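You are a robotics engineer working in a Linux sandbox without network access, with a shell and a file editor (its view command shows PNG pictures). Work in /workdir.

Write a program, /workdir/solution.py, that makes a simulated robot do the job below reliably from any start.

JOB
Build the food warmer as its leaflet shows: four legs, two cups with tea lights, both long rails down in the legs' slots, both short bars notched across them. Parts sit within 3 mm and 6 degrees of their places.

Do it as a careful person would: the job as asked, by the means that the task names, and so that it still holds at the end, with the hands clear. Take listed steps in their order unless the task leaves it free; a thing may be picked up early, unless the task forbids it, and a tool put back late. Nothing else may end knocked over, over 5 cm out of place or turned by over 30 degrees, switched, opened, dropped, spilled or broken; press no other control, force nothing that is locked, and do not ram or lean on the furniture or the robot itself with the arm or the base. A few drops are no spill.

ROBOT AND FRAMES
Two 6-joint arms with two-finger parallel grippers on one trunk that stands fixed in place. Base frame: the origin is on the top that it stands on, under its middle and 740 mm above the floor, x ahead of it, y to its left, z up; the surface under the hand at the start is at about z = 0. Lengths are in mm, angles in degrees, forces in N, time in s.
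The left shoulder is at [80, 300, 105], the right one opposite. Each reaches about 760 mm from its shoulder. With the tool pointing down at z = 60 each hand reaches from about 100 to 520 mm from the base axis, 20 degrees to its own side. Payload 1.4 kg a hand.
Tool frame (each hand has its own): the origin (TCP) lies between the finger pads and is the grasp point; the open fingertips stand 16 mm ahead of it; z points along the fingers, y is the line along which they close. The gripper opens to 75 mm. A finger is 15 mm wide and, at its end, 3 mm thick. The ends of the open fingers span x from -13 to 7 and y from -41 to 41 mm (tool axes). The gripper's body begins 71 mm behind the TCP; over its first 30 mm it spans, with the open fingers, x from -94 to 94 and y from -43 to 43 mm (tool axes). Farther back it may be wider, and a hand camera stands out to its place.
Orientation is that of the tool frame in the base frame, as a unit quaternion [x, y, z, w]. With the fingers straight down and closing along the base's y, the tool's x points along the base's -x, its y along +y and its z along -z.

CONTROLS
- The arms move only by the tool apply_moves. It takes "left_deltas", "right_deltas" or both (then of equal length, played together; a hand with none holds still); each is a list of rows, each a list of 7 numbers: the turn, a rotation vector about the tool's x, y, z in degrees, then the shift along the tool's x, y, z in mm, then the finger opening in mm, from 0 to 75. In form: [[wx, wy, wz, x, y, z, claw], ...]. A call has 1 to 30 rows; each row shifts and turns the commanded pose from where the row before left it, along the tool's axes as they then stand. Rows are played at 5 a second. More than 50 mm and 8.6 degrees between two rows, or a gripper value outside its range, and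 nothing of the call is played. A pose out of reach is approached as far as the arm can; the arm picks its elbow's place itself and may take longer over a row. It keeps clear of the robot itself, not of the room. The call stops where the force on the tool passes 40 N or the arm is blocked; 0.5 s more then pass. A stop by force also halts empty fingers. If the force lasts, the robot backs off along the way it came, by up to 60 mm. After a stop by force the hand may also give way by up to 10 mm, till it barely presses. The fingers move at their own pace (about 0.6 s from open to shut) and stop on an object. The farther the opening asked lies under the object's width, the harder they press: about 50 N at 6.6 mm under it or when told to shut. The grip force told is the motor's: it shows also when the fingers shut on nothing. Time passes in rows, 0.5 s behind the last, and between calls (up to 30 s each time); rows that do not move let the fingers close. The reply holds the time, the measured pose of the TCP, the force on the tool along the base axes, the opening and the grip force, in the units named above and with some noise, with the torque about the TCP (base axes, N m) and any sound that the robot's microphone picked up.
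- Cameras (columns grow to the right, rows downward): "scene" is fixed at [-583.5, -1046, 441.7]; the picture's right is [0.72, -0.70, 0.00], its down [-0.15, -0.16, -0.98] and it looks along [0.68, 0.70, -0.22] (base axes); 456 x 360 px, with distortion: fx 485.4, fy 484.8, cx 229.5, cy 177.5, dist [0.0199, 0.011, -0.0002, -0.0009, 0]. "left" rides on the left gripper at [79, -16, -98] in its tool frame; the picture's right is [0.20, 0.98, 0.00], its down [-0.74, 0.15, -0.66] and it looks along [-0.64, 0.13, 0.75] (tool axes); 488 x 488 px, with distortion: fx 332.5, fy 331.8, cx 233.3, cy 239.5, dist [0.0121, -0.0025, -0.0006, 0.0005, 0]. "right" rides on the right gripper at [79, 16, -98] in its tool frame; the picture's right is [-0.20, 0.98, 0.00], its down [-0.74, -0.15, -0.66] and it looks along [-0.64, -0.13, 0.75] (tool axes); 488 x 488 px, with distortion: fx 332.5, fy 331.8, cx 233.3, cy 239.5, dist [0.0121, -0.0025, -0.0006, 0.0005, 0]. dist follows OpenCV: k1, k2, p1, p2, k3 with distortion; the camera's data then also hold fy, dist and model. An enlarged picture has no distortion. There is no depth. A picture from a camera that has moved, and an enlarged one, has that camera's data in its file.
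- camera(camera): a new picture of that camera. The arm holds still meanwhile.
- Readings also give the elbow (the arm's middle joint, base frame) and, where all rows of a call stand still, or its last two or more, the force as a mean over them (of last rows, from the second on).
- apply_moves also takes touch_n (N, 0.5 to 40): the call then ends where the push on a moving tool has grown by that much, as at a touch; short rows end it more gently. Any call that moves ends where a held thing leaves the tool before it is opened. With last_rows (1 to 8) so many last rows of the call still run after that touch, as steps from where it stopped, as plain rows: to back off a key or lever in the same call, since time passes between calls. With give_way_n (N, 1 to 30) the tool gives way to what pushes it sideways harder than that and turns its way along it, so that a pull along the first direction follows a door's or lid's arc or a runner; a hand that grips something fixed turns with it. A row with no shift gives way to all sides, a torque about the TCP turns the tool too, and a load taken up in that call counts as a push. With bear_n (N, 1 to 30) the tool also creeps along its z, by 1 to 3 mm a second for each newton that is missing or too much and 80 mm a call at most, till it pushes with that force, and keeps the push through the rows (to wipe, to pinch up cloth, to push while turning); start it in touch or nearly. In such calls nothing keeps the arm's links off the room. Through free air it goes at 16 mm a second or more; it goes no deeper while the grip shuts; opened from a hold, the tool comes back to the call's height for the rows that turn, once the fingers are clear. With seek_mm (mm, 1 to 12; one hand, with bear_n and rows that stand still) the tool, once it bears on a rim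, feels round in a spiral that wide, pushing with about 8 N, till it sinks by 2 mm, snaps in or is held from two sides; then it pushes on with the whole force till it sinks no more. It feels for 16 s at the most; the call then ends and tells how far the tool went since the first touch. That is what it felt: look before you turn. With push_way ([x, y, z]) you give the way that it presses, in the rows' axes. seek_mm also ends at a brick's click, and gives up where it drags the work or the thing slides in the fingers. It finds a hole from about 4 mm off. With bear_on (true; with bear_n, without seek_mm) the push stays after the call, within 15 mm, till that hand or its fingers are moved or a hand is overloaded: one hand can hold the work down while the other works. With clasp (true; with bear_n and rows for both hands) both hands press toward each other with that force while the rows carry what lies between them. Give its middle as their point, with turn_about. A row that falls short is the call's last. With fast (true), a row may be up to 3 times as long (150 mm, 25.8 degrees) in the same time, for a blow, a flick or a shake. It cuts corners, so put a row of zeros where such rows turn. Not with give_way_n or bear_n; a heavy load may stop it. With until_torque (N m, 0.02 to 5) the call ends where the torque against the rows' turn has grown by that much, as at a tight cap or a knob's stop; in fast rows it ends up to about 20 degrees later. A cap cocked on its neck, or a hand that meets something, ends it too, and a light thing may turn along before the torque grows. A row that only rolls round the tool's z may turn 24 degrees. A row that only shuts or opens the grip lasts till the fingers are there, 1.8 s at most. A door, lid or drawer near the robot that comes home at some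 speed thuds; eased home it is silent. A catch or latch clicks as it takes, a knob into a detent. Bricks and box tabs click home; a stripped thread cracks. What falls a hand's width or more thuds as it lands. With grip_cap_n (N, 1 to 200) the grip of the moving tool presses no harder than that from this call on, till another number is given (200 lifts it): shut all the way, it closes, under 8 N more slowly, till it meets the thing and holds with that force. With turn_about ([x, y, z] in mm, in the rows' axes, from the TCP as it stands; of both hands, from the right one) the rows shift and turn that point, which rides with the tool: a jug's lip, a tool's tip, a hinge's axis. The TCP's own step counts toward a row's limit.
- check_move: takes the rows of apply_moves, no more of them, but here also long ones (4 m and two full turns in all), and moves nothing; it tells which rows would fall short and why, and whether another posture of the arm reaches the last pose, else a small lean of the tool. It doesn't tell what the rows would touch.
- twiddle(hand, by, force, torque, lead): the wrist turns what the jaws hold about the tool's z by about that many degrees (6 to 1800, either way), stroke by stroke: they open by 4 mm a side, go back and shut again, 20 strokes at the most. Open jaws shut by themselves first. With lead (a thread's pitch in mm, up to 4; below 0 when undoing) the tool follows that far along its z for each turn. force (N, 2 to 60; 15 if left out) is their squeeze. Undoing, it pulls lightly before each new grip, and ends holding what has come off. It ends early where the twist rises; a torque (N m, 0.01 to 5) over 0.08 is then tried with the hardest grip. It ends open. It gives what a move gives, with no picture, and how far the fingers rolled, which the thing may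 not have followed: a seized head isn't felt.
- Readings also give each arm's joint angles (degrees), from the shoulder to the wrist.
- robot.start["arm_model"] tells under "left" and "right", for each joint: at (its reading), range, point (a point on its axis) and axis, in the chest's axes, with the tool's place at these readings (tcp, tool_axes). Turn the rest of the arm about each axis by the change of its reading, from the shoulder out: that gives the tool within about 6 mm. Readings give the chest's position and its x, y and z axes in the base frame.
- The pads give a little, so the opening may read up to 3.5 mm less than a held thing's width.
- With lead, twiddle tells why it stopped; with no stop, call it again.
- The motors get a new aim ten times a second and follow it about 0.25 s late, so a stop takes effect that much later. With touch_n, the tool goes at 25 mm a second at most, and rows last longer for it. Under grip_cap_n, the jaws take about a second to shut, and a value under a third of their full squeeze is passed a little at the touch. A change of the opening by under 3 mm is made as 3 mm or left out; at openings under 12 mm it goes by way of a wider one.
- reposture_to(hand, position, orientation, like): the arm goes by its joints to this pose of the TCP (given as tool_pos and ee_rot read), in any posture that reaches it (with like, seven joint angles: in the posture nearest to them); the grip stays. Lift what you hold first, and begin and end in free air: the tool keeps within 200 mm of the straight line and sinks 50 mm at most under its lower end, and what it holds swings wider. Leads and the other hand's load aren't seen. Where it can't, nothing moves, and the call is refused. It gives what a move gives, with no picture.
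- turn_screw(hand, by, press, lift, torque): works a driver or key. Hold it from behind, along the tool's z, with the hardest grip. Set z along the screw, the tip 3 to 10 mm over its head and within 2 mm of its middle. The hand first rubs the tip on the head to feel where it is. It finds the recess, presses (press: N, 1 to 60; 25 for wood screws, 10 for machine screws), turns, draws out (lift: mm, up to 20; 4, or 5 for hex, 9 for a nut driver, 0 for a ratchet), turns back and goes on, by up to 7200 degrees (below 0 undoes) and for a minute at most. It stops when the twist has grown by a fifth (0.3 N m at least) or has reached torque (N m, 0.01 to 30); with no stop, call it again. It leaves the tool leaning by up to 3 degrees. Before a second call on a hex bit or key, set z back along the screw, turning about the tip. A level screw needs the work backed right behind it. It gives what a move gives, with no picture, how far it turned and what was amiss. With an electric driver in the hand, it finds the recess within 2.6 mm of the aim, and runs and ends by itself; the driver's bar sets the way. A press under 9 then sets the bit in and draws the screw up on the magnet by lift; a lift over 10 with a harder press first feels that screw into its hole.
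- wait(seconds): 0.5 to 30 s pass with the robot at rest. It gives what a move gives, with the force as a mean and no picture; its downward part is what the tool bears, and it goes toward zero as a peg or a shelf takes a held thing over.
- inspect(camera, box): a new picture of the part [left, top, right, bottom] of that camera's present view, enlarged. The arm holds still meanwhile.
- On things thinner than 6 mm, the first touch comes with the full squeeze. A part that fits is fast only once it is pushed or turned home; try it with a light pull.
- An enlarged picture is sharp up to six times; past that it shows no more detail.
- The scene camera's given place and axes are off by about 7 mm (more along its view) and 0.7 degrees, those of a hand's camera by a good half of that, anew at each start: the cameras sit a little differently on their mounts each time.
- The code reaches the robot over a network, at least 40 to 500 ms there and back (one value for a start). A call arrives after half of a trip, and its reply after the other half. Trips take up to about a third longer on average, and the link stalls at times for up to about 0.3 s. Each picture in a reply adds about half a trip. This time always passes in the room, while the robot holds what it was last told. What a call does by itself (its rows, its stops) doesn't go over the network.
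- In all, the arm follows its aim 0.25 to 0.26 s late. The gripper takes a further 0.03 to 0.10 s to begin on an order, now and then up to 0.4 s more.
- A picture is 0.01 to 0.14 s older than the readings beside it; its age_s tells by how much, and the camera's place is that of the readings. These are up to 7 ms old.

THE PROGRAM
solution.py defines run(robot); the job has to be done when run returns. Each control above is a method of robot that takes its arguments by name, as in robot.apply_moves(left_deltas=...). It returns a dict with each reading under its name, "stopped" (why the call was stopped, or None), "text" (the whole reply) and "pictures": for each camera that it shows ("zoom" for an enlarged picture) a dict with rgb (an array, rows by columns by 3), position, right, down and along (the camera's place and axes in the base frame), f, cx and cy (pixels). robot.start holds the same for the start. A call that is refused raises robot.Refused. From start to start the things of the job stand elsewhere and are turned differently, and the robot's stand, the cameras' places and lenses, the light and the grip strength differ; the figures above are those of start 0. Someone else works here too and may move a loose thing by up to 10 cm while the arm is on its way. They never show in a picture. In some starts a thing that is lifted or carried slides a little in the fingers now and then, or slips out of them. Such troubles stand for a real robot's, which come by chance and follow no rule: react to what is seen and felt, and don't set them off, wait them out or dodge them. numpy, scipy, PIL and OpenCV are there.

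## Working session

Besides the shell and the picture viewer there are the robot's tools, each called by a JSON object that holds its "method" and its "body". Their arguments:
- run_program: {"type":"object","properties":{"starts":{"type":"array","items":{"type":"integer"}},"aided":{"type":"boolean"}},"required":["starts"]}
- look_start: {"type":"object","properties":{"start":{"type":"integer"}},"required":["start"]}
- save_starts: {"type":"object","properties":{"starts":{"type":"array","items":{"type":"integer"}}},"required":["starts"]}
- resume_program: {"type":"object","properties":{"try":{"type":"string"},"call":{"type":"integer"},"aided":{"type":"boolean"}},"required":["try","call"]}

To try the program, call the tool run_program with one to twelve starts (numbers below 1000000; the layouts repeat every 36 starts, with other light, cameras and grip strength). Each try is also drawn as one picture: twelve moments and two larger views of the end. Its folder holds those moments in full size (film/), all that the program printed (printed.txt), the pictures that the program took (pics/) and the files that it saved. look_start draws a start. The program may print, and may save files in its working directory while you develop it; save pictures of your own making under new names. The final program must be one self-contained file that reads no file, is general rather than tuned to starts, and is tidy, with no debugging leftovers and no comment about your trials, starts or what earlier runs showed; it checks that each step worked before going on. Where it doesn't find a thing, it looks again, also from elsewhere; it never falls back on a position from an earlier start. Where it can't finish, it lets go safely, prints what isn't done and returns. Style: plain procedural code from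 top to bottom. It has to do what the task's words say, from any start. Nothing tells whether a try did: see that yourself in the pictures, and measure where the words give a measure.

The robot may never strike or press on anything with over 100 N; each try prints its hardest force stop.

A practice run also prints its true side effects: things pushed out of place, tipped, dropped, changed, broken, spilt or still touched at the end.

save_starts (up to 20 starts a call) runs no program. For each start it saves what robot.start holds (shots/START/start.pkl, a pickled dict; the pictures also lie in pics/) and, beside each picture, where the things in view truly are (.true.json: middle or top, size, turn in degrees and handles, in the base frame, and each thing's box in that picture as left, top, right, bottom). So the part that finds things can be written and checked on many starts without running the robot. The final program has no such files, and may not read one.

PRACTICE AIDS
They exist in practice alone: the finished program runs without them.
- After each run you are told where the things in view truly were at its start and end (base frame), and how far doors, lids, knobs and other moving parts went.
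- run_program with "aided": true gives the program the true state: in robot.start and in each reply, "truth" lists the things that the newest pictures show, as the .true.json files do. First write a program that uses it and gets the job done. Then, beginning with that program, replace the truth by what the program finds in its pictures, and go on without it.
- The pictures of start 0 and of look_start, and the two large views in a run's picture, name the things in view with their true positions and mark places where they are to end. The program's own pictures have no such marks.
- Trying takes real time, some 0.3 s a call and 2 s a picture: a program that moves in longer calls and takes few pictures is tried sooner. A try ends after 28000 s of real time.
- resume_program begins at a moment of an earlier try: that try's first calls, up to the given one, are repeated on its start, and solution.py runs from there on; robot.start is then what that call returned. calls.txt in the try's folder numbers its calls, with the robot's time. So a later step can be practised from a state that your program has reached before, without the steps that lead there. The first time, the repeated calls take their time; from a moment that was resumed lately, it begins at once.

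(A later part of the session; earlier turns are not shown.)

{"method": "run_program", "body": {"starts": [6,14,1,2,4,5,8,9,11,12,13,15], "aided": true}}

```text
start 6: the program ran to its end; ended at 1419 s after 802 calls; force stops 0; side effects: none; picture: runs/024_start6/film.png
truly, at the start (base frame, mm): cast iron warmer base middle [334.0, 37.0, 18.0], turned -89.0 degrees; slotted brass leg middle [355.0, 289.0, 52.0], turned -62.0 degrees; slotted brass leg middle [413.0, 319.0, 52.0], turned 28.0 degrees; slotted brass leg middle [386.0, 232.0, 52.0], turned 28.0 degrees; slotted brass leg middle [442.0, 263.0, 52.0], turned -62.0 degrees; long steel rail middle [382.0, -205.0, 20.0], turned -103.0 degrees; short copper bar middle [304.0, -187.0, 20.0], turned -103.0 degrees; red candle cup middle [193.0, 316.0, 10.0], turned -114.0 degrees; tea light middle [200.0, -12.0, 12.0], turned 153.0 degrees; long steel rail middle [452.0, -230.0, 3.0], turned 79.0 degrees; short copper bar middle [185.0, -161.0, 12.0], turned 96.0 degrees; tea light middle [524.0, 92.0, 12.0], turned -172.0 degrees; leg rack middle [399.0, 276.0, 14.0], turned -62.0 degrees; bar rack middle [362.0, -200.0, 9.0], turned -103.0 degrees; warmer leaflet middle [584.0, -315.0, 133.0], turned -90.0 degrees; white nozzle middle [311.0, -486.0, 28.0], turned -90.0 degrees
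truly, at the end (base frame, mm): cast iron warmer base middle [334.0, 37.0, 18.0], turned -89.0 degrees; slotted brass leg middle [277.0, 126.0, 57.0], turned -89.0 degrees; slotted brass leg middle [392.0, -52.0, 57.0], turned -89.0 degrees; slotted brass leg middle [280.0, -54.0, 57.0], turned -89.0 degrees; slotted brass leg middle [389.0, 128.0, 57.0], turned -89.0 degrees; long steel rail middle [390.0, 38.0, 94.0], turned -89.0 degrees; short copper bar middle [334.0, 80.0, 94.0], turned -179.0 degrees; red candle cup middle [333.0, 77.0, 23.0], turned 155.0 degrees; tea light middle [332.0, 78.0, 30.0], turned 174.0 degrees; long steel rail middle [278.0, 36.0, 94.0], turned 91.0 degrees; short copper bar middle [335.0, -5.0, 94.0], turned -179.0 degrees; red candle cup middle [335.0, -2.0, 23.0], turned 86.0 degrees; tea light middle [335.0, -2.0, 30.0], turned 173.0 degrees; white nozzle middle [311.0, -486.0, 28.0], turned -90.0 degrees; square post middle [435.0, -545.0, 104.0], turned -90.0 degrees; nozzle cradle middle [321.0, -485.0, 14.0], turned -90.0 degrees
a cup does not go in
a light is no longer where it was
something is in the way to a rail
something is in the way to a rail
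something is in the way to a rail
the fingers missed a rail
the right arm did not get through: stopped in row 7 (right hand): the held thing left the tool; the commanded pose is now the measured one
something is in the way to a rail
something is in the way to a rail
The food warmer is built.

start 14: the program ran to its end; ended at 1415 s after 703 calls; force stops 0; side effects: none; picture: runs/024_start14/film.png
truly, at the start (base frame, mm): cast iron warmer base middle [308.0, 11.0, 18.0], turned -90.0 degrees; slotted brass leg middle [373.0, 245.0, 52.0], turned -97.0 degrees; slotted brass leg middle [436.0, 237.0, 52.0], turned -7.0 degrees; slotted brass leg middle [365.0, 181.0, 52.0], turned -7.0 degrees; slotted brass leg middle [429.0, 174.0, 52.0], turned -97.0 degrees; long steel rail middle [365.0, -266.0, 20.0], turned -94.0 degrees; short copper bar middle [162.0, -195.0, 12.0], turned 106.0 degrees; red candle cup middle [168.0, 193.0, 10.0], turned -108.0 degrees; tea light middle [248.0, 223.0, 12.0], turned 179.0 degrees; long steel rail middle [449.0, -245.0, 7.0], turned -104.0 degrees; short copper bar middle [325.0, -263.0, 20.0], turned -94.0 degrees; tea light middle [150.0, 67.0, 12.0], turned 46.0 degrees; bar rack middle [345.0, -265.0, 9.0], turned -94.0 degrees; leg rack middle [401.0, 209.0, 14.0], turned -97.0 degrees; warmer leaflet middle [583.0, -315.0, 133.0], turned -90.0 degrees; white nozzle middle [311.0, -486.0, 28.0], turned -90.0 degrees
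truly, at the end (base frame, mm): cast iron warmer base middle [308.0, 11.0, 18.0], turned -90.0 degrees; slotted brass leg middle [251.0, 101.0, 57.0], turned -90.0 degrees; slotted brass leg middle [364.0, -78.0, 57.0], turned -90.0 degrees; slotted brass leg middle [363.0, 102.0, 57.0], turned -90.0 degrees; slotted brass leg middle [253.0, -79.0, 57.0], turned -90.0 degrees; long steel rail middle [363.0, 11.0, 94.0], turned 90.0 degrees; short copper bar middle [308.0, -32.0, 94.0], turned -179.0 degrees; red candle cup middle [308.0, -29.0, 23.0], turned -139.0 degrees; tea light middle [308.0, -29.0, 30.0], turned 148.0 degrees; long steel rail middle [252.0, 10.0, 94.0], turned -89.0 degrees; short copper bar middle [308.0, 52.0, 94.0], turned -179.0 degrees; red candle cup middle [308.0, 51.0, 23.0], turned 157.0 degrees; tea light middle [308.0, 51.0, 30.0], turned 76.0 degrees; white nozzle middle [311.0, -486.0, 28.0], turned -90.0 degrees; square post middle [435.0, -545.0, 104.0], turned -90.0 degrees; nozzle cradle middle [321.0, -485.0, 14.0], turned -90.0 degrees
the right arm did not get through: stopped in row 17 (right hand): the arm was blocked; the commanded pose is now the measured one
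something is in the way to a rail
the right arm did not get through: stopped in row 4 (right hand): the arm was blocked (forearm on something outside); the commanded pose is now the measured one
something is in the way to a rail
something is in the way to a rail
The food warmer is built.

start 1: the program ran to its end; ended at 1892 s after 1194 calls; force stops 2, the hardest at 40 N; side effects: none; picture: runs/024_start1/film.png
truly, at the start (base frame, mm): cast iron warmer base middle [420.0, 4.0, 18.0], turned 178.0 degrees; slotted brass leg middle [489.0, 219.0, 52.0], turned -104.0 degrees; slotted brass leg middle [551.0, 203.0, 52.0], turned -14.0 degrees; slotted brass leg middle [474.0, 157.0, 52.0], turned -14.0 degrees; slotted brass leg middle [536.0, 141.0, 52.0], turned -104.0 degrees; long steel rail middle [175.0, -209.0, 12.0], turned 89.0 degrees; short copper bar middle [328.0, -196.0, 20.0], turned -89.0 degrees; red candle cup middle [350.0, 148.0, 10.0], turned 147.0 degrees; tea light middle [411.0, 343.0, 12.0], turned -10.0 degrees; long steel rail middle [377.0, -286.0, 17.0], turned -96.0 degrees; short copper bar middle [229.0, -60.0, 12.0], turned 103.0 degrees; red candle cup middle [150.0, -49.0, 10.0], turned -70.0 degrees; tea light middle [310.0, 270.0, 12.0], turned 6.0 degrees; bar rack middle [388.0, -195.0, 9.0], turned -89.0 degrees; warmer leaflet middle [583.0, -315.0, 133.0], turned -90.0 degrees; leg rack middle [513.0, 180.0, 14.0], turned -104.0 degrees
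truly, at the end (base frame, mm): cast iron warmer base middle [430.0, -9.0, 18.0], turned 171.0 degrees; slotted brass leg middle [527.0, 32.0, 57.0], turned 171.0 degrees; slotted brass leg middle [510.0, -78.0, 57.0], turned -9.0 degrees; slotted brass leg middle [332.0, -50.0, 57.0], turned -9.0 degrees; slotted brass leg middle [349.0, 60.0, 57.0], turned 171.0 degrees; long steel rail middle [422.0, -64.0, 94.0], turned 171.0 degrees; short copper bar middle [324.0, -197.0, 20.0], turned -88.0 degrees; red candle cup middle [390.0, -3.0, 23.0], turned 124.0 degrees; tea light middle [471.0, -16.0, 30.0], turned -70.0 degrees; long steel rail middle [549.0, -145.0, 5.0], turned -91.0 degrees; short copper bar middle [229.0, -60.0, 12.0], turned 103.0 degrees; red candle cup middle [470.0, -16.0, 23.0], turned -39.0 degrees; tea light middle [390.0, -3.0, 30.0], turned -47.0 degrees; white nozzle middle [311.0, -486.0, 28.0], turned -90.0 degrees; square post middle [435.0, -545.0, 104.0], turned -90.0 degrees; nozzle cradle middle [321.0, -485.0, 14.0], turned -90.0 degrees
a leg does not go in
the base is no longer where it was
the base is no longer where it was
a leg does not go in
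a leg does not go in
the left arm did not get through: it fell short
the left arm did not get through: it fell short
a rail does not go in
a rail does not go in
a rail does not go in
the left arm did not get through: stopped in row 8 (left hand): the force on the tool passed its limit at 40 N (the readings are from after the stop); the commanded pose is now the measured one
the left arm did not get through: stopped in row 8 (left hand): the force on the tool passed its limit at 40 N (the readings are from after the stop); the commanded pose is now the measured one
the left arm did not get through: stopped in row 9 (left hand): the arm was blocked (forearm on something outside); the commanded pose is now the measured one
the left arm did not get through: stopped in row 9 (left hand): the arm was blocked (forearm on something outside); the commanded pose is now the measured one
the left arm did not get through: stopped in row 9 (left hand): the arm was blocked (forearm on something outside); the commanded pose is now the measured one
the left arm did not get through: stopped in row 9 (left hand): the arm was blocked (forearm on something outside); the commanded pose is now the measured one
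the left arm did not get through: stopped in row 9 (left hand): the arm was blocked (forearm on something outside); the commanded pose is now the measured one
the left arm did not get through: stopped in row 7 (left hand): the arm was blocked (forearm on something outside); the commanded pose is now the measured one
Not in place: rail, bar, bar

start 2: the program ran to its end; ended at 960 s after 576 calls; force stops 0; side effects: none; picture: runs/024_start2/film.png
truly, at the start (base frame, mm): cast iron warmer base middle [226.0, 141.0, 18.0], turned 5.0 degrees; slotted brass leg middle [366.0, 347.0, 52.0], turned -77.0 degrees; slotted brass leg middle [428.0, 361.0, 52.0], turned 13.0 degrees; slotted brass leg middle [380.0, 285.0, 52.0], turned 13.0 degrees; slotted brass leg middle [442.0, 299.0, 52.0], turned -77.0 degrees; long steel rail middle [193.0, 8.0, 12.0], turned -7.0 degrees; short copper bar middle [200.0, -153.0, 20.0], turned -101.0 degrees; red candle cup middle [218.0, 365.0, 10.0], turned 154.0 degrees; tea light middle [147.0, 415.0, 12.0], turned -94.0 degrees; long steel rail middle [451.0, 129.0, 12.0], turned 132.0 degrees; short copper bar middle [394.0, -54.0, 12.0], turned 81.0 degrees; red candle cup middle [508.0, 441.0, 10.0], turned 57.0 degrees; tea light middle [309.0, 463.0, 12.0], turned -82.0 degrees; leg rack middle [404.0, 323.0, 14.0], turned -77.0 degrees; white nozzle middle [311.0, -386.0, 28.0], turned -90.0 degrees; square post middle [435.0, -445.0, 104.0], turned -90.0 degrees
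truly, at the end (base frame, mm): cast iron warmer base middle [226.0, 141.0, 18.0], turned 5.0 degrees; slotted brass leg middle [320.0, 92.0, 57.0], turned -175.0 degrees; slotted brass leg middle [312.0, 204.0, 57.0], turned 4.0 degrees; slotted brass leg middle [132.0, 189.0, 57.0], turned 5.0 degrees; slotted brass leg middle [141.0, 77.0, 57.0], turned -175.0 degrees; long steel rail middle [221.0, 196.0, 94.0], turned 4.0 degrees; short copper bar middle [268.0, 143.0, 94.0], turned -85.0 degrees; red candle cup middle [266.0, 144.0, 23.0], turned 71.0 degrees; tea light middle [266.0, 143.0, 30.0], turned 137.0 degrees; long steel rail middle [230.0, 85.0, 94.0], turned -175.0 degrees; short copper bar middle [184.0, 137.0, 94.0], turned 95.0 degrees; red candle cup middle [186.0, 138.0, 23.0], turned -12.0 degrees; tea light middle [187.0, 138.0, 30.0], turned -167.0 degrees; square post middle [435.0, -445.0, 104.0], turned -90.0 degrees; white nozzle middle [311.0, -386.0, 28.0], turned -90.0 degrees; nozzle clip middle [237.0, -520.0, 14.0], turned -90.0 degrees
the left arm did not get through: it fell short
the left arm did not get through: it fell short
The food warmer is built.

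start 4: the program ran to its end; ended at 1016 s after 598 calls; force stops 0; side effects: none; picture: runs/024_start4/film.png
truly, at the start (base frame, mm): cast iron warmer base middle [250.0, 327.0, 18.0], turned -85.0 degrees; slotted brass leg middle [320.0, 608.0, 52.0], turned -89.0 degrees; slotted brass leg middle [384.0, 609.0, 52.0], turned 1.0 degrees; slotted brass leg middle [321.0, 544.0, 52.0], turned 1.0 degrees; slotted brass leg middle [385.0, 545.0, 52.0], turned -89.0 degrees; long steel rail middle [169.0, 9.0, 12.0], turned -130.0 degrees; short copper bar middle [228.0, 159.0, 12.0], turned 0.0 degrees; red candle cup middle [461.0, 492.0, 10.0], turned -175.0 degrees; tea light middle [29.0, 497.0, 12.0], turned 132.0 degrees; long steel rail middle [407.0, 73.0, 20.0], turned -89.0 degrees; short copper bar middle [527.0, 291.0, 12.0], turned 143.0 degrees; red candle cup middle [540.0, 562.0, 10.0], turned -34.0 degrees; tea light middle [216.0, 528.0, 12.0], turned -47.0 degrees; plunger handle middle [342.0, -305.0, 16.0], turned -90.0 degrees; nozzle clip middle [237.0, -320.0, 14.0], turned -90.0 degrees; square post middle [434.0, -345.0, 104.0], turned -90.0 degrees
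truly, at the end (base frame, mm): cast iron warmer base middle [250.0, 327.0, 18.0], turned -85.0 degrees; slotted brass leg middle [202.0, 232.0, 57.0], turned -85.0 degrees; slotted brass leg middle [314.0, 243.0, 57.0], turned -85.0 degrees; slotted brass leg middle [298.0, 422.0, 57.0], turned 96.0 degrees; slotted brass leg middle [186.0, 412.0, 57.0], turned -85.0 degrees; long steel rail middle [169.0, 9.0, 12.0], turned -130.0 degrees; short copper bar middle [228.0, 159.0, 12.0], turned 0.0 degrees; red candle cup middle [247.0, 366.0, 23.0], turned -170.0 degrees; tea light middle [254.0, 285.0, 30.0], turned 15.0 degrees; long steel rail middle [413.0, 81.0, 30.0], turned -89.0 degrees; short copper bar middle [527.0, 291.0, 12.0], turned 143.0 degrees; red candle cup middle [253.0, 286.0, 23.0], turned -62.0 degrees; tea light middle [247.0, 365.0, 30.0], turned -90.0 degrees; square post middle [434.0, -345.0, 104.0], turned -90.0 degrees; nozzle clip middle [237.0, -320.0, 14.0], turned -90.0 degrees; lock pin middle [232.0, -445.0, 8.0], turned -90.0 degrees
the cup has moved in the hand
the left arm did not get through: it fell short
the right arm did not get through: stopped in row 4 (right hand): the arm was blocked; the commanded pose is now the measured one
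the right arm did not get through: stopped in row 24 (right hand): the arm was blocked; the commanded pose is now the measured one
the right arm did not get through: stopped in row 25 (right hand): the arm was blocked; the commanded pose is now the measured one
the right arm did not get through: stopped in row 4 (right hand): the arm was blocked; the commanded pose is now the measured one
the right arm did not get through: stopped in row 4 (right hand): the arm was blocked; the commanded pose is now the measured one
the right arm did not get through: it fell short
the right arm did not get through: it fell short
the right arm did not get through: it fell short
the right arm did not get through: it fell short
the right arm did not get through: it fell short
Not in place: rail, rail, bar, bar

start 5: the program ran to its end; ended at 899 s after 548 calls; force stops 0; side effects: none; picture: runs/024_start5/film.png
truly, at the start (base frame, mm): cast iron warmer base middle [333.0, 137.0, 18.0], turned -89.0 degrees; slotted brass leg middle [394.0, 363.0, 52.0], turned -77.0 degrees; slotted brass leg middle [456.0, 377.0, 52.0], turned 13.0 degrees; slotted brass leg middle [408.0, 300.0, 52.0], turned 13.0 degrees; slotted brass leg middle [470.0, 315.0, 52.0], turned -77.0 degrees; long steel rail middle [358.0, -160.0, 19.0], turned -58.0 degrees; short copper bar middle [542.0, 159.0, 12.0], turned 148.0 degrees; red candle cup middle [201.0, 84.0, 10.0], turned 68.0 degrees; tea light middle [243.0, 325.0, 12.0], turned 162.0 degrees; long steel rail middle [449.0, -113.0, 20.0], turned -93.0 degrees; short copper bar middle [158.0, -121.0, 12.0], turned -104.0 degrees; red candle cup middle [551.0, 389.0, 10.0], turned 16.0 degrees; tea light middle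 [202.0, 391.0, 12.0], turned 106.0 degrees; leg rack middle [432.0, 339.0, 14.0], turned -77.0 degrees; white nozzle middle [311.0, -386.0, 28.0], turned -90.0 degrees; square post middle [435.0, -445.0, 104.0], turned -90.0 degrees
truly, at the end (base frame, mm): cast iron warmer base middle [333.0, 137.0, 18.0], turned -89.0 degrees; slotted brass leg middle [390.0, 47.0, 57.0], turned -89.0 degrees; slotted brass leg middle [278.0, 46.0, 57.0], turned -89.0 degrees; slotted brass leg middle [388.0, 227.0, 57.0], turned 91.0 degrees; slotted brass leg middle [276.0, 226.0, 57.0], turned -89.0 degrees; long steel rail middle [389.0, 137.0, 94.0], turned -89.0 degrees; short copper bar middle [333.0, 179.0, 94.0], turned -180.0 degrees; red candle cup middle [333.0, 97.0, 23.0], turned 98.0 degrees; tea light middle [334.0, 96.0, 30.0], turned 102.0 degrees; long steel rail middle [277.0, 136.0, 94.0], turned -89.0 degrees; short copper bar middle [333.0, 94.0, 94.0], turned 0.0 degrees; red candle cup middle [331.0, 176.0, 23.0], turned 24.0 degrees; tea light middle [331.0, 176.0, 30.0], turned 20.0 degrees; square post middle [435.0, -445.0, 104.0], turned -90.0 degrees; white nozzle middle [311.0, -386.0, 28.0], turned -90.0 degrees; nozzle clip middle [237.0, -520.0, 14.0], turned -90.0 degrees
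The food warmer is built.

start 8: the program ran to its end; ended at 1315 s after 715 calls; force stops 0; side effects: none; picture: runs/024_start8/film.png
truly, at the start (base frame, mm): cast iron warmer base middle [355.0, 7.0, 18.0], turned -91.0 degrees; slotted brass leg middle [309.0, 269.0, 52.0], turned -93.0 degrees; slotted brass leg middle [373.0, 266.0, 52.0], turned -3.0 degrees; slotted brass leg middle [305.0, 205.0, 52.0], turned -3.0 degrees; slotted brass leg middle [369.0, 202.0, 52.0], turned -93.0 degrees; long steel rail middle [235.0, -206.0, 12.0], turned -91.0 degrees; short copper bar middle [209.0, 81.0, 12.0], turned 77.0 degrees; red candle cup middle [477.0, 298.0, 10.0], turned -22.0 degrees; tea light middle [178.0, 336.0, 12.0], turned -88.0 degrees; long steel rail middle [420.0, -242.0, 20.0], turned -86.0 degrees; short copper bar middle [127.0, -74.0, 12.0], turned 75.0 degrees; red candle cup middle [370.0, 396.0, 10.0], turned -32.0 degrees; tea light middle [190.0, -75.0, 12.0], turned -3.0 degrees; bar rack middle [360.0, -246.0, 9.0], turned -86.0 degrees; leg rack middle [339.0, 236.0, 14.0], turned -93.0 degrees; warmer leaflet middle [583.0, -315.0, 133.0], turned -90.0 degrees
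truly, at the end (base frame, mm): cast iron warmer base middle [355.0, 7.0, 18.0], turned -91.0 degrees; slotted brass leg middle [412.0, 97.0, 57.0], turned -91.0 degrees; slotted brass leg middle [298.0, -82.0, 57.0], turned -90.0 degrees; slotted brass leg middle [410.0, -83.0, 57.0], turned -91.0 degrees; long steel rail middle [411.0, 6.0, 94.0], turned -91.0 degrees; short copper bar middle [356.0, 49.0, 94.0], turned 179.0 degrees; red candle cup middle [355.0, 48.0, 23.0], turned -53.0 degrees; tea light middle [355.0, 48.0, 30.0], turned 166.0 degrees; long steel rail middle [300.0, 7.0, 94.0], turned -91.0 degrees; short copper bar middle [127.0, -74.0, 12.0], turned 75.0 degrees; red candle cup middle [354.0, -33.0, 23.0], turned -90.0 degrees; tea light middle [354.0, -33.0, 30.0], turned 12.0 degrees; bar rack middle [363.0, -246.0, 9.0], turned -86.0 degrees; white nozzle middle [311.0, -486.0, 28.0], turned -90.0 degrees; square post middle [435.0, -545.0, 104.0], turned -90.0 degrees; leg rack middle [339.0, 236.0, 14.0], turned -93.0 degrees
truly, parts that move: brown pizza box lid flap turns from 90 (shut) to 0 (open) degrees: 0 at the start, 0 to 0 on the way, 0 at the end
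a leg does not go in
a leg does not go in
the left arm did not get through: it fell short
the left arm did not get through: it fell short
the right arm did not get through: stopped in row 10 (right hand): the arm was blocked (forearm on the other arm); the commanded pose is now the measured one
the left arm did not get through: it fell short
the left arm did not get through: it fell short
the left arm did not get through: it fell short
the left arm did not get through: it fell short
Not in place: bar

start 9: the program ran to its end; ended at 1018 s after 562 calls; force stops 1, the hardest at 40 N; side effects: none; picture: runs/024_start9/film.png
truly, at the start (base frame, mm): cast iron warmer base middle [226.0, 129.0, 18.0], turned -114.0 degrees; slotted brass leg middle [286.0, 413.0, 52.0], turned -80.0 degrees; slotted brass leg middle [350.0, 424.0, 52.0], turned 10.0 degrees; slotted brass leg middle [297.0, 350.0, 52.0], turned 10.0 degrees; slotted brass leg middle [360.0, 361.0, 52.0], turned -80.0 degrees; long steel rail middle [493.0, 56.0, 12.0], turned 172.0 degrees; short copper bar middle [235.0, -57.0, 12.0], turned -163.0 degrees; red candle cup middle [520.0, 234.0, 10.0], turned -30.0 degrees; tea light middle [426.0, 263.0, 12.0], turned 85.0 degrees; long steel rail middle [161.0, -119.0, 12.0], turned -2.0 degrees; short copper bar middle [355.0, -159.0, 20.0], turned -101.0 degrees; red candle cup middle [440.0, 144.0, 10.0], turned -157.0 degrees; tea light middle [194.0, 358.0, 12.0], turned -168.0 degrees; white nozzle middle [311.0, -386.0, 28.0], turned -90.0 degrees; square post middle [435.0, -445.0, 104.0], turned -90.0 degrees; leg rack middle [323.0, 387.0, 14.0], turned -80.0 degrees
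truly, at the end (base frame, mm): cast iron warmer base middle [226.0, 129.0, 18.0], turned -114.0 degrees; slotted brass leg middle [315.0, 189.0, 57.0], turned -114.0 degrees; slotted brass leg middle [138.0, 70.0, 57.0], turned -114.0 degrees; slotted brass leg middle [241.0, 24.0, 57.0], turned -114.0 degrees; slotted brass leg middle [212.0, 234.0, 57.0], turned -114.0 degrees; long steel rail middle [487.0, 33.0, 3.0], turned 177.0 degrees; short copper bar middle [235.0, -57.0, 12.0], turned -163.0 degrees; red candle cup middle [209.0, 93.0, 23.0], turned -70.0 degrees; long steel rail middle [175.0, 152.0, 94.0], turned 66.0 degrees; short copper bar middle [355.0, -159.0, 20.0], turned -101.0 degrees; tea light middle [208.0, 94.0, 30.0], turned 62.0 degrees; square post middle [435.0, -445.0, 104.0], turned -90.0 degrees; white nozzle middle [311.0, -386.0, 28.0], turned -90.0 degrees; nozzle cradle middle [321.0, -385.0, 14.0], turned -90.0 degrees; nozzle clip middle [237.0, -520.0, 14.0], turned -90.0 degrees; square post middle [435.0, -545.0, 104.0], turned -90.0 degrees
the right arm did not get through: stopped in row 3 (right hand): the force on the tool passed its limit at 40 N (the readings are from after the stop); the commanded pose is now the measured one
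the fingers missed a rail
the fingers missed a rail
a rail is no longer where it was
Not in place: rail, bar, bar

start 11: the program ran to its end; ended at 1116 s after 583 calls; force stops 0; side effects: none; picture: runs/024_start11/film.png
truly, at the start (base frame, mm): cast iron warmer base middle [388.0, 237.0, 18.0], turned -3.0 degrees; slotted brass leg middle [319.0, 460.0, 52.0], turned -109.0 degrees; slotted brass leg middle [380.0, 438.0, 52.0], turned -19.0 degrees; slotted brass leg middle [298.0, 399.0, 52.0], turned -19.0 degrees; slotted brass leg middle [358.0, 378.0, 52.0], turned -109.0 degrees; long steel rail middle [287.0, 109.0, 12.0], turned -8.0 degrees; short copper bar middle [93.0, 35.0, 12.0], turned -70.0 degrees; red candle cup middle [168.0, 409.0, 10.0], turned -71.0 degrees; tea light middle [464.0, 491.0, 12.0], turned 151.0 degrees; long steel rail middle [403.0, -58.0, 20.0], turned -94.0 degrees; short copper bar middle [324.0, -52.0, 20.0], turned -94.0 degrees; red candle cup middle [117.0, 524.0, 10.0], turned -163.0 degrees; tea light middle [210.0, 202.0, 12.0], turned 42.0 degrees; white nozzle middle [311.0, -286.0, 28.0], turned -90.0 degrees; square post middle [435.0, -345.0, 104.0], turned -90.0 degrees; nozzle cradle middle [321.0, -285.0, 14.0], turned -90.0 degrees
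truly, at the end (base frame, mm): cast iron warmer base middle [388.0, 237.0, 18.0], turned -3.0 degrees; slotted brass leg middle [295.0, 187.0, 57.0], turned 177.0 degrees; slotted brass leg middle [474.0, 176.0, 57.0], turned -3.0 degrees; slotted brass leg middle [481.0, 288.0, 57.0], turned -3.0 degrees; slotted brass leg middle [302.0, 299.0, 57.0], turned 177.0 degrees; long steel rail middle [392.0, 294.0, 94.0], turned -3.0 degrees; short copper bar middle [347.0, 241.0, 94.0], turned -94.0 degrees; red candle cup middle [347.0, 240.0, 23.0], turned -164.0 degrees; tea light middle [346.0, 239.0, 30.0], turned 73.0 degrees; long steel rail middle [385.0, 182.0, 94.0], turned -3.0 degrees; short copper bar middle [431.0, 235.0, 94.0], turned -94.0 degrees; red candle cup middle [427.0, 235.0, 23.0], turned 120.0 degrees; tea light middle [427.0, 235.0, 30.0], turned 54.0 degrees; square post middle [435.0, -445.0, 104.0], turned -90.0 degrees; nozzle clip middle [237.0, -420.0, 14.0], turned -90.0 degrees; square post middle [435.0, -345.0, 104.0], turned -90.0 degrees
the left arm did not get through: it fell short
the left arm did not get through: it fell short
the left arm did not get through: it fell short
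the left arm did not get through: it fell short
the left arm did not get through: it fell short
The food warmer is built.

start 12: the program ran to its end; ended at 1177 s after 703 calls; force stops 0; side effects: none; picture: runs/024_start12/film.png
truly, at the start (base frame, mm): cast iron warmer base middle [280.0, 49.0, 18.0], turned -96.0 degrees; slotted brass leg middle [379.0, 281.0, 52.0], turned -96.0 degrees; slotted brass leg middle [443.0, 274.0, 52.0], turned -6.0 degrees; slotted brass leg middle [372.0, 217.0, 52.0], turned -6.0 degrees; slotted brass leg middle [436.0, 210.0, 52.0], turned -96.0 degrees; long steel rail middle [394.0, -271.0, 12.0], turned -100.0 degrees; short copper bar middle [173.0, -254.0, 20.0], turned -80.0 degrees; red candle cup middle [291.0, 265.0, 10.0], turned -128.0 degrees; tea light middle [320.0, 362.0, 12.0], turned -26.0 degrees; long steel rail middle [291.0, -233.0, 20.0], turned -80.0 degrees; short copper bar middle [213.0, -247.0, 20.0], turned -80.0 degrees; red candle cup middle [518.0, -5.0, 10.0], turned -166.0 degrees; tea light middle [527.0, 110.0, 12.0], turned 19.0 degrees; leg rack middle [407.0, 245.0, 14.0], turned -96.0 degrees; warmer leaflet middle [582.0, -293.0, 133.0], turned -89.0 degrees; bar rack middle [232.0, -243.0, 9.0], turned -80.0 degrees
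truly, at the end (base frame, mm): cast iron warmer base middle [280.0, 49.0, 18.0], turned -96.0 degrees; slotted brass leg middle [345.0, 132.0, 57.0], turned -96.0 degrees; slotted brass leg middle [327.0, -46.0, 57.0], turned -96.0 degrees; slotted brass leg middle [234.0, 143.0, 57.0], turned -96.0 degrees; slotted brass leg middle [215.0, -36.0, 57.0], turned -96.0 degrees; long steel rail middle [225.0, 53.0, 94.0], turned -96.0 degrees; short copper bar middle [277.0, 6.0, 94.0], turned -5.0 degrees; red candle cup middle [276.0, 8.0, 23.0], turned -163.0 degrees; tea light middle [284.0, 88.0, 30.0], turned -32.0 degrees; long steel rail middle [336.0, 42.0, 94.0], turned -96.0 degrees; short copper bar middle [285.0, 90.0, 94.0], turned -5.0 degrees; red candle cup middle [283.0, 88.0, 23.0], turned -142.0 degrees; tea light middle [277.0, 8.0, 30.0], turned -16.0 degrees; white nozzle middle [311.0, -486.0, 28.0], turned -90.0 degrees; square post middle [435.0, -545.0, 104.0], turned -90.0 degrees; nozzle cradle middle [321.0, -485.0, 14.0], turned -90.0 degrees
a light does not sit in its place
a leg does not sit in its place
no leg is within reach
a rail does not go in
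The food warmer is built.

start 13: the program ran to its end; ended at 1223 s after 708 calls; force stops 0; side effects: none; picture: runs/024_start13/film.png
truly, at the start (base frame, mm): cast iron warmer base middle [299.0, -49.0, 18.0], turned -110.0 degrees; slotted brass leg middle [338.0, 244.0, 52.0], turned -64.0 degrees; slotted brass leg middle [396.0, 271.0, 52.0], turned 26.0 degrees; slotted brass leg middle [366.0, 186.0, 52.0], turned 26.0 degrees; slotted brass leg middle [423.0, 214.0, 52.0], turned -64.0 degrees; long steel rail middle [163.0, -132.0, 12.0], turned -92.0 degrees; short copper bar middle [226.0, -315.0, 20.0], turned -84.0 degrees; tea light middle [72.0, 148.0, 12.0], turned 25.0 degrees; long steel rail middle [399.0, -353.0, 12.0], turned -91.0 degrees; short copper bar middle [266.0, -311.0, 20.0], turned -84.0 degrees; red candle cup middle [64.0, -143.0, 10.0], turned -99.0 degrees; tea light middle [502.0, 124.0, 12.0], turned 84.0 degrees; leg rack middle [381.0, 229.0, 14.0], turned -64.0 degrees; warmer leaflet middle [533.0, -365.0, 133.0], turned -90.0 degrees; bar rack middle [286.0, -309.0, 9.0], turned -84.0 degrees; square post middle [385.0, -595.0, 104.0], turned -90.0 degrees
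truly, at the end (base frame, mm): cast iron warmer base middle [299.0, -49.0, 18.0], turned -110.0 degrees; slotted brass leg middle [278.0, 54.0, 57.0], turned -110.0 degrees; slotted brass leg middle [216.0, -115.0, 57.0], turned -110.0 degrees; slotted brass leg middle [321.0, -153.0, 57.0], turned 70.0 degrees; slotted brass leg middle [383.0, 16.0, 57.0], turned -111.0 degrees; long steel rail middle [247.0, -31.0, 94.0], turned -110.0 degrees; short copper bar middle [315.0, -10.0, 94.0], turned -20.0 degrees; red candle cup middle [286.0, -86.0, 23.0], turned 40.0 degrees; tea light middle [312.0, -12.0, 30.0], turned 36.0 degrees; long steel rail middle [352.0, -69.0, 94.0], turned 70.0 degrees; short copper bar middle [285.0, -89.0, 94.0], turned -20.0 degrees; red candle cup middle [312.0, -12.0, 23.0], turned -43.0 degrees; tea light middle [287.0, -87.0, 30.0], turned 36.0 degrees; white nozzle middle [261.0, -536.0, 28.0], turned -90.0 degrees; square post middle [385.0, -595.0, 104.0], turned -90.0 degrees; bar rack middle [286.0, -309.0, 9.0], turned -84.0 degrees
truly, parts that move: brown pizza box lid flap turns from 90 (shut) to 0 (open) degrees: 0 at the start, 0 to 0 on the way, 0 at the end
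a cup is no longer where it was
a cup is no longer where it was
a cup is no longer where it was
the right arm did not get through: it fell short
the right arm did not get through: it fell short
the right arm did not get through: it fell short
the right arm did not get through: it fell short
the right arm did not get through: it fell short
the right arm did not get through: it fell short
the right arm did not get through: it fell short
The food warmer is built.

start 15: the program ran to its end; ended at 1525 s after 736 calls; force stops 0; side effects: none; picture: runs/024_start15/film.png
truly, at the start (base frame, mm): cast iron warmer base middle [342.0, 130.0, 18.0], turned -90.0 degrees; slotted brass leg middle [378.0, 367.0, 52.0], turned -86.0 degrees; slotted brass leg middle [442.0, 372.0, 52.0], turned 4.0 degrees; slotted brass leg middle [382.0, 304.0, 52.0], turned 4.0 degrees; slotted brass leg middle [446.0, 308.0, 52.0], turned -86.0 degrees; long steel rail middle [301.0, -255.0, 12.0], turned -1.0 degrees; short copper bar middle [180.0, 138.0, 12.0], turned 126.0 degrees; red candle cup middle [303.0, 317.0, 10.0], turned 64.0 degrees; tea light middle [204.0, 250.0, 12.0], turned 178.0 degrees; long steel rail middle [454.0, -35.0, 12.0], turned -92.0 degrees; short copper bar middle [179.0, -51.0, 12.0], turned 115.0 degrees; red candle cup middle [546.0, 119.0, 10.0], turned -38.0 degrees; tea light middle [189.0, 397.0, 12.0], turned -99.0 degrees; leg rack middle [412.0, 338.0, 14.0], turned -86.0 degrees; white nozzle middle [311.0, -386.0, 28.0], turned -90.0 degrees; square post middle [435.0, -445.0, 104.0], turned -90.0 degrees
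truly, at the end (base frame, mm): cast iron warmer base middle [342.0, 130.0, 18.0], turned -90.0 degrees; slotted brass leg middle [286.0, 220.0, 57.0], turned -91.0 degrees; slotted brass leg middle [398.0, 220.0, 57.0], turned -90.0 degrees; slotted brass leg middle [286.0, 40.0, 57.0], turned -90.0 degrees; slotted brass leg middle [398.0, 40.0, 57.0], turned -91.0 degrees; long steel rail middle [398.0, 130.0, 94.0], turned 90.0 degrees; short copper bar middle [342.0, 88.0, 94.0], turned -179.0 degrees; red candle cup middle [343.0, 90.0, 23.0], turned 33.0 degrees; tea light middle [342.0, 170.0, 30.0], turned 132.0 degrees; long steel rail middle [286.0, 130.0, 94.0], turned -90.0 degrees; short copper bar middle [342.0, 172.0, 94.0], turned -180.0 degrees; red candle cup middle [341.0, 170.0, 23.0], turned -55.0 degrees; tea light middle [344.0, 90.0, 30.0], turned 171.0 degrees; square post middle [435.0, -445.0, 104.0], turned -90.0 degrees; white nozzle middle [311.0, -386.0, 28.0], turned -90.0 degrees; nozzle clip middle [237.0, -520.0, 14.0], turned -90.0 degrees
the left arm did not get through: it fell short
the left arm did not get through: it fell short
the left arm did not get through: it fell short
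a bar is no longer where it was
The food warmer is built.
```

```bash
cd /workdir; ls; wc -l src/*; ls runs | tail -30; cat tools/lg.sh tools/rng.sh
```

```text
exp
pics
runs
shots
solution.py
src
src_021
src_022
start0
tools
  167 src/a_geometry.py
   99 src/b_models.py
  182 src/c_fit.py
  129 src/d_arm.py
   77 src/e_room.py
  218 src/f_find.py
  243 src/g_plan.py
  169 src/h_move.py
  215 src/i_look.py
  352 src/j_work.py
 1851 total
019_start32
019_start4
019_start6
020_start0
020_start10
020_start3
020_start7
021_start0
021_start10
021_start3
021_start7
022_start0
022_start10
022_start14
022_start3
022_start6
022_start7
023_start6
024_start1
024_start11
024_start12
024_start13
024_start14
024_start15
024_start2
024_start4
024_start5
024_start6
024_start8
024_start9
#!/bin/bash
# lg.sh RUNDIR [pattern]
grep -v candidate /workdir/runs/$1/dbg.txt | sed 's/ sd \[.*//; s/np.float64//g' | grep -E "${2:-.}" | cut -c1-${3:-140}
rng () 
{ 
    tools/lg.sh $1 . 200 | sed 's/  */ /g; s/\[ /[/g' | awk -F'[][ ]+' -v a=$2 -v b=$3 '$2>=a && $2<=b' | cut -c1-${4:-130}
}
```

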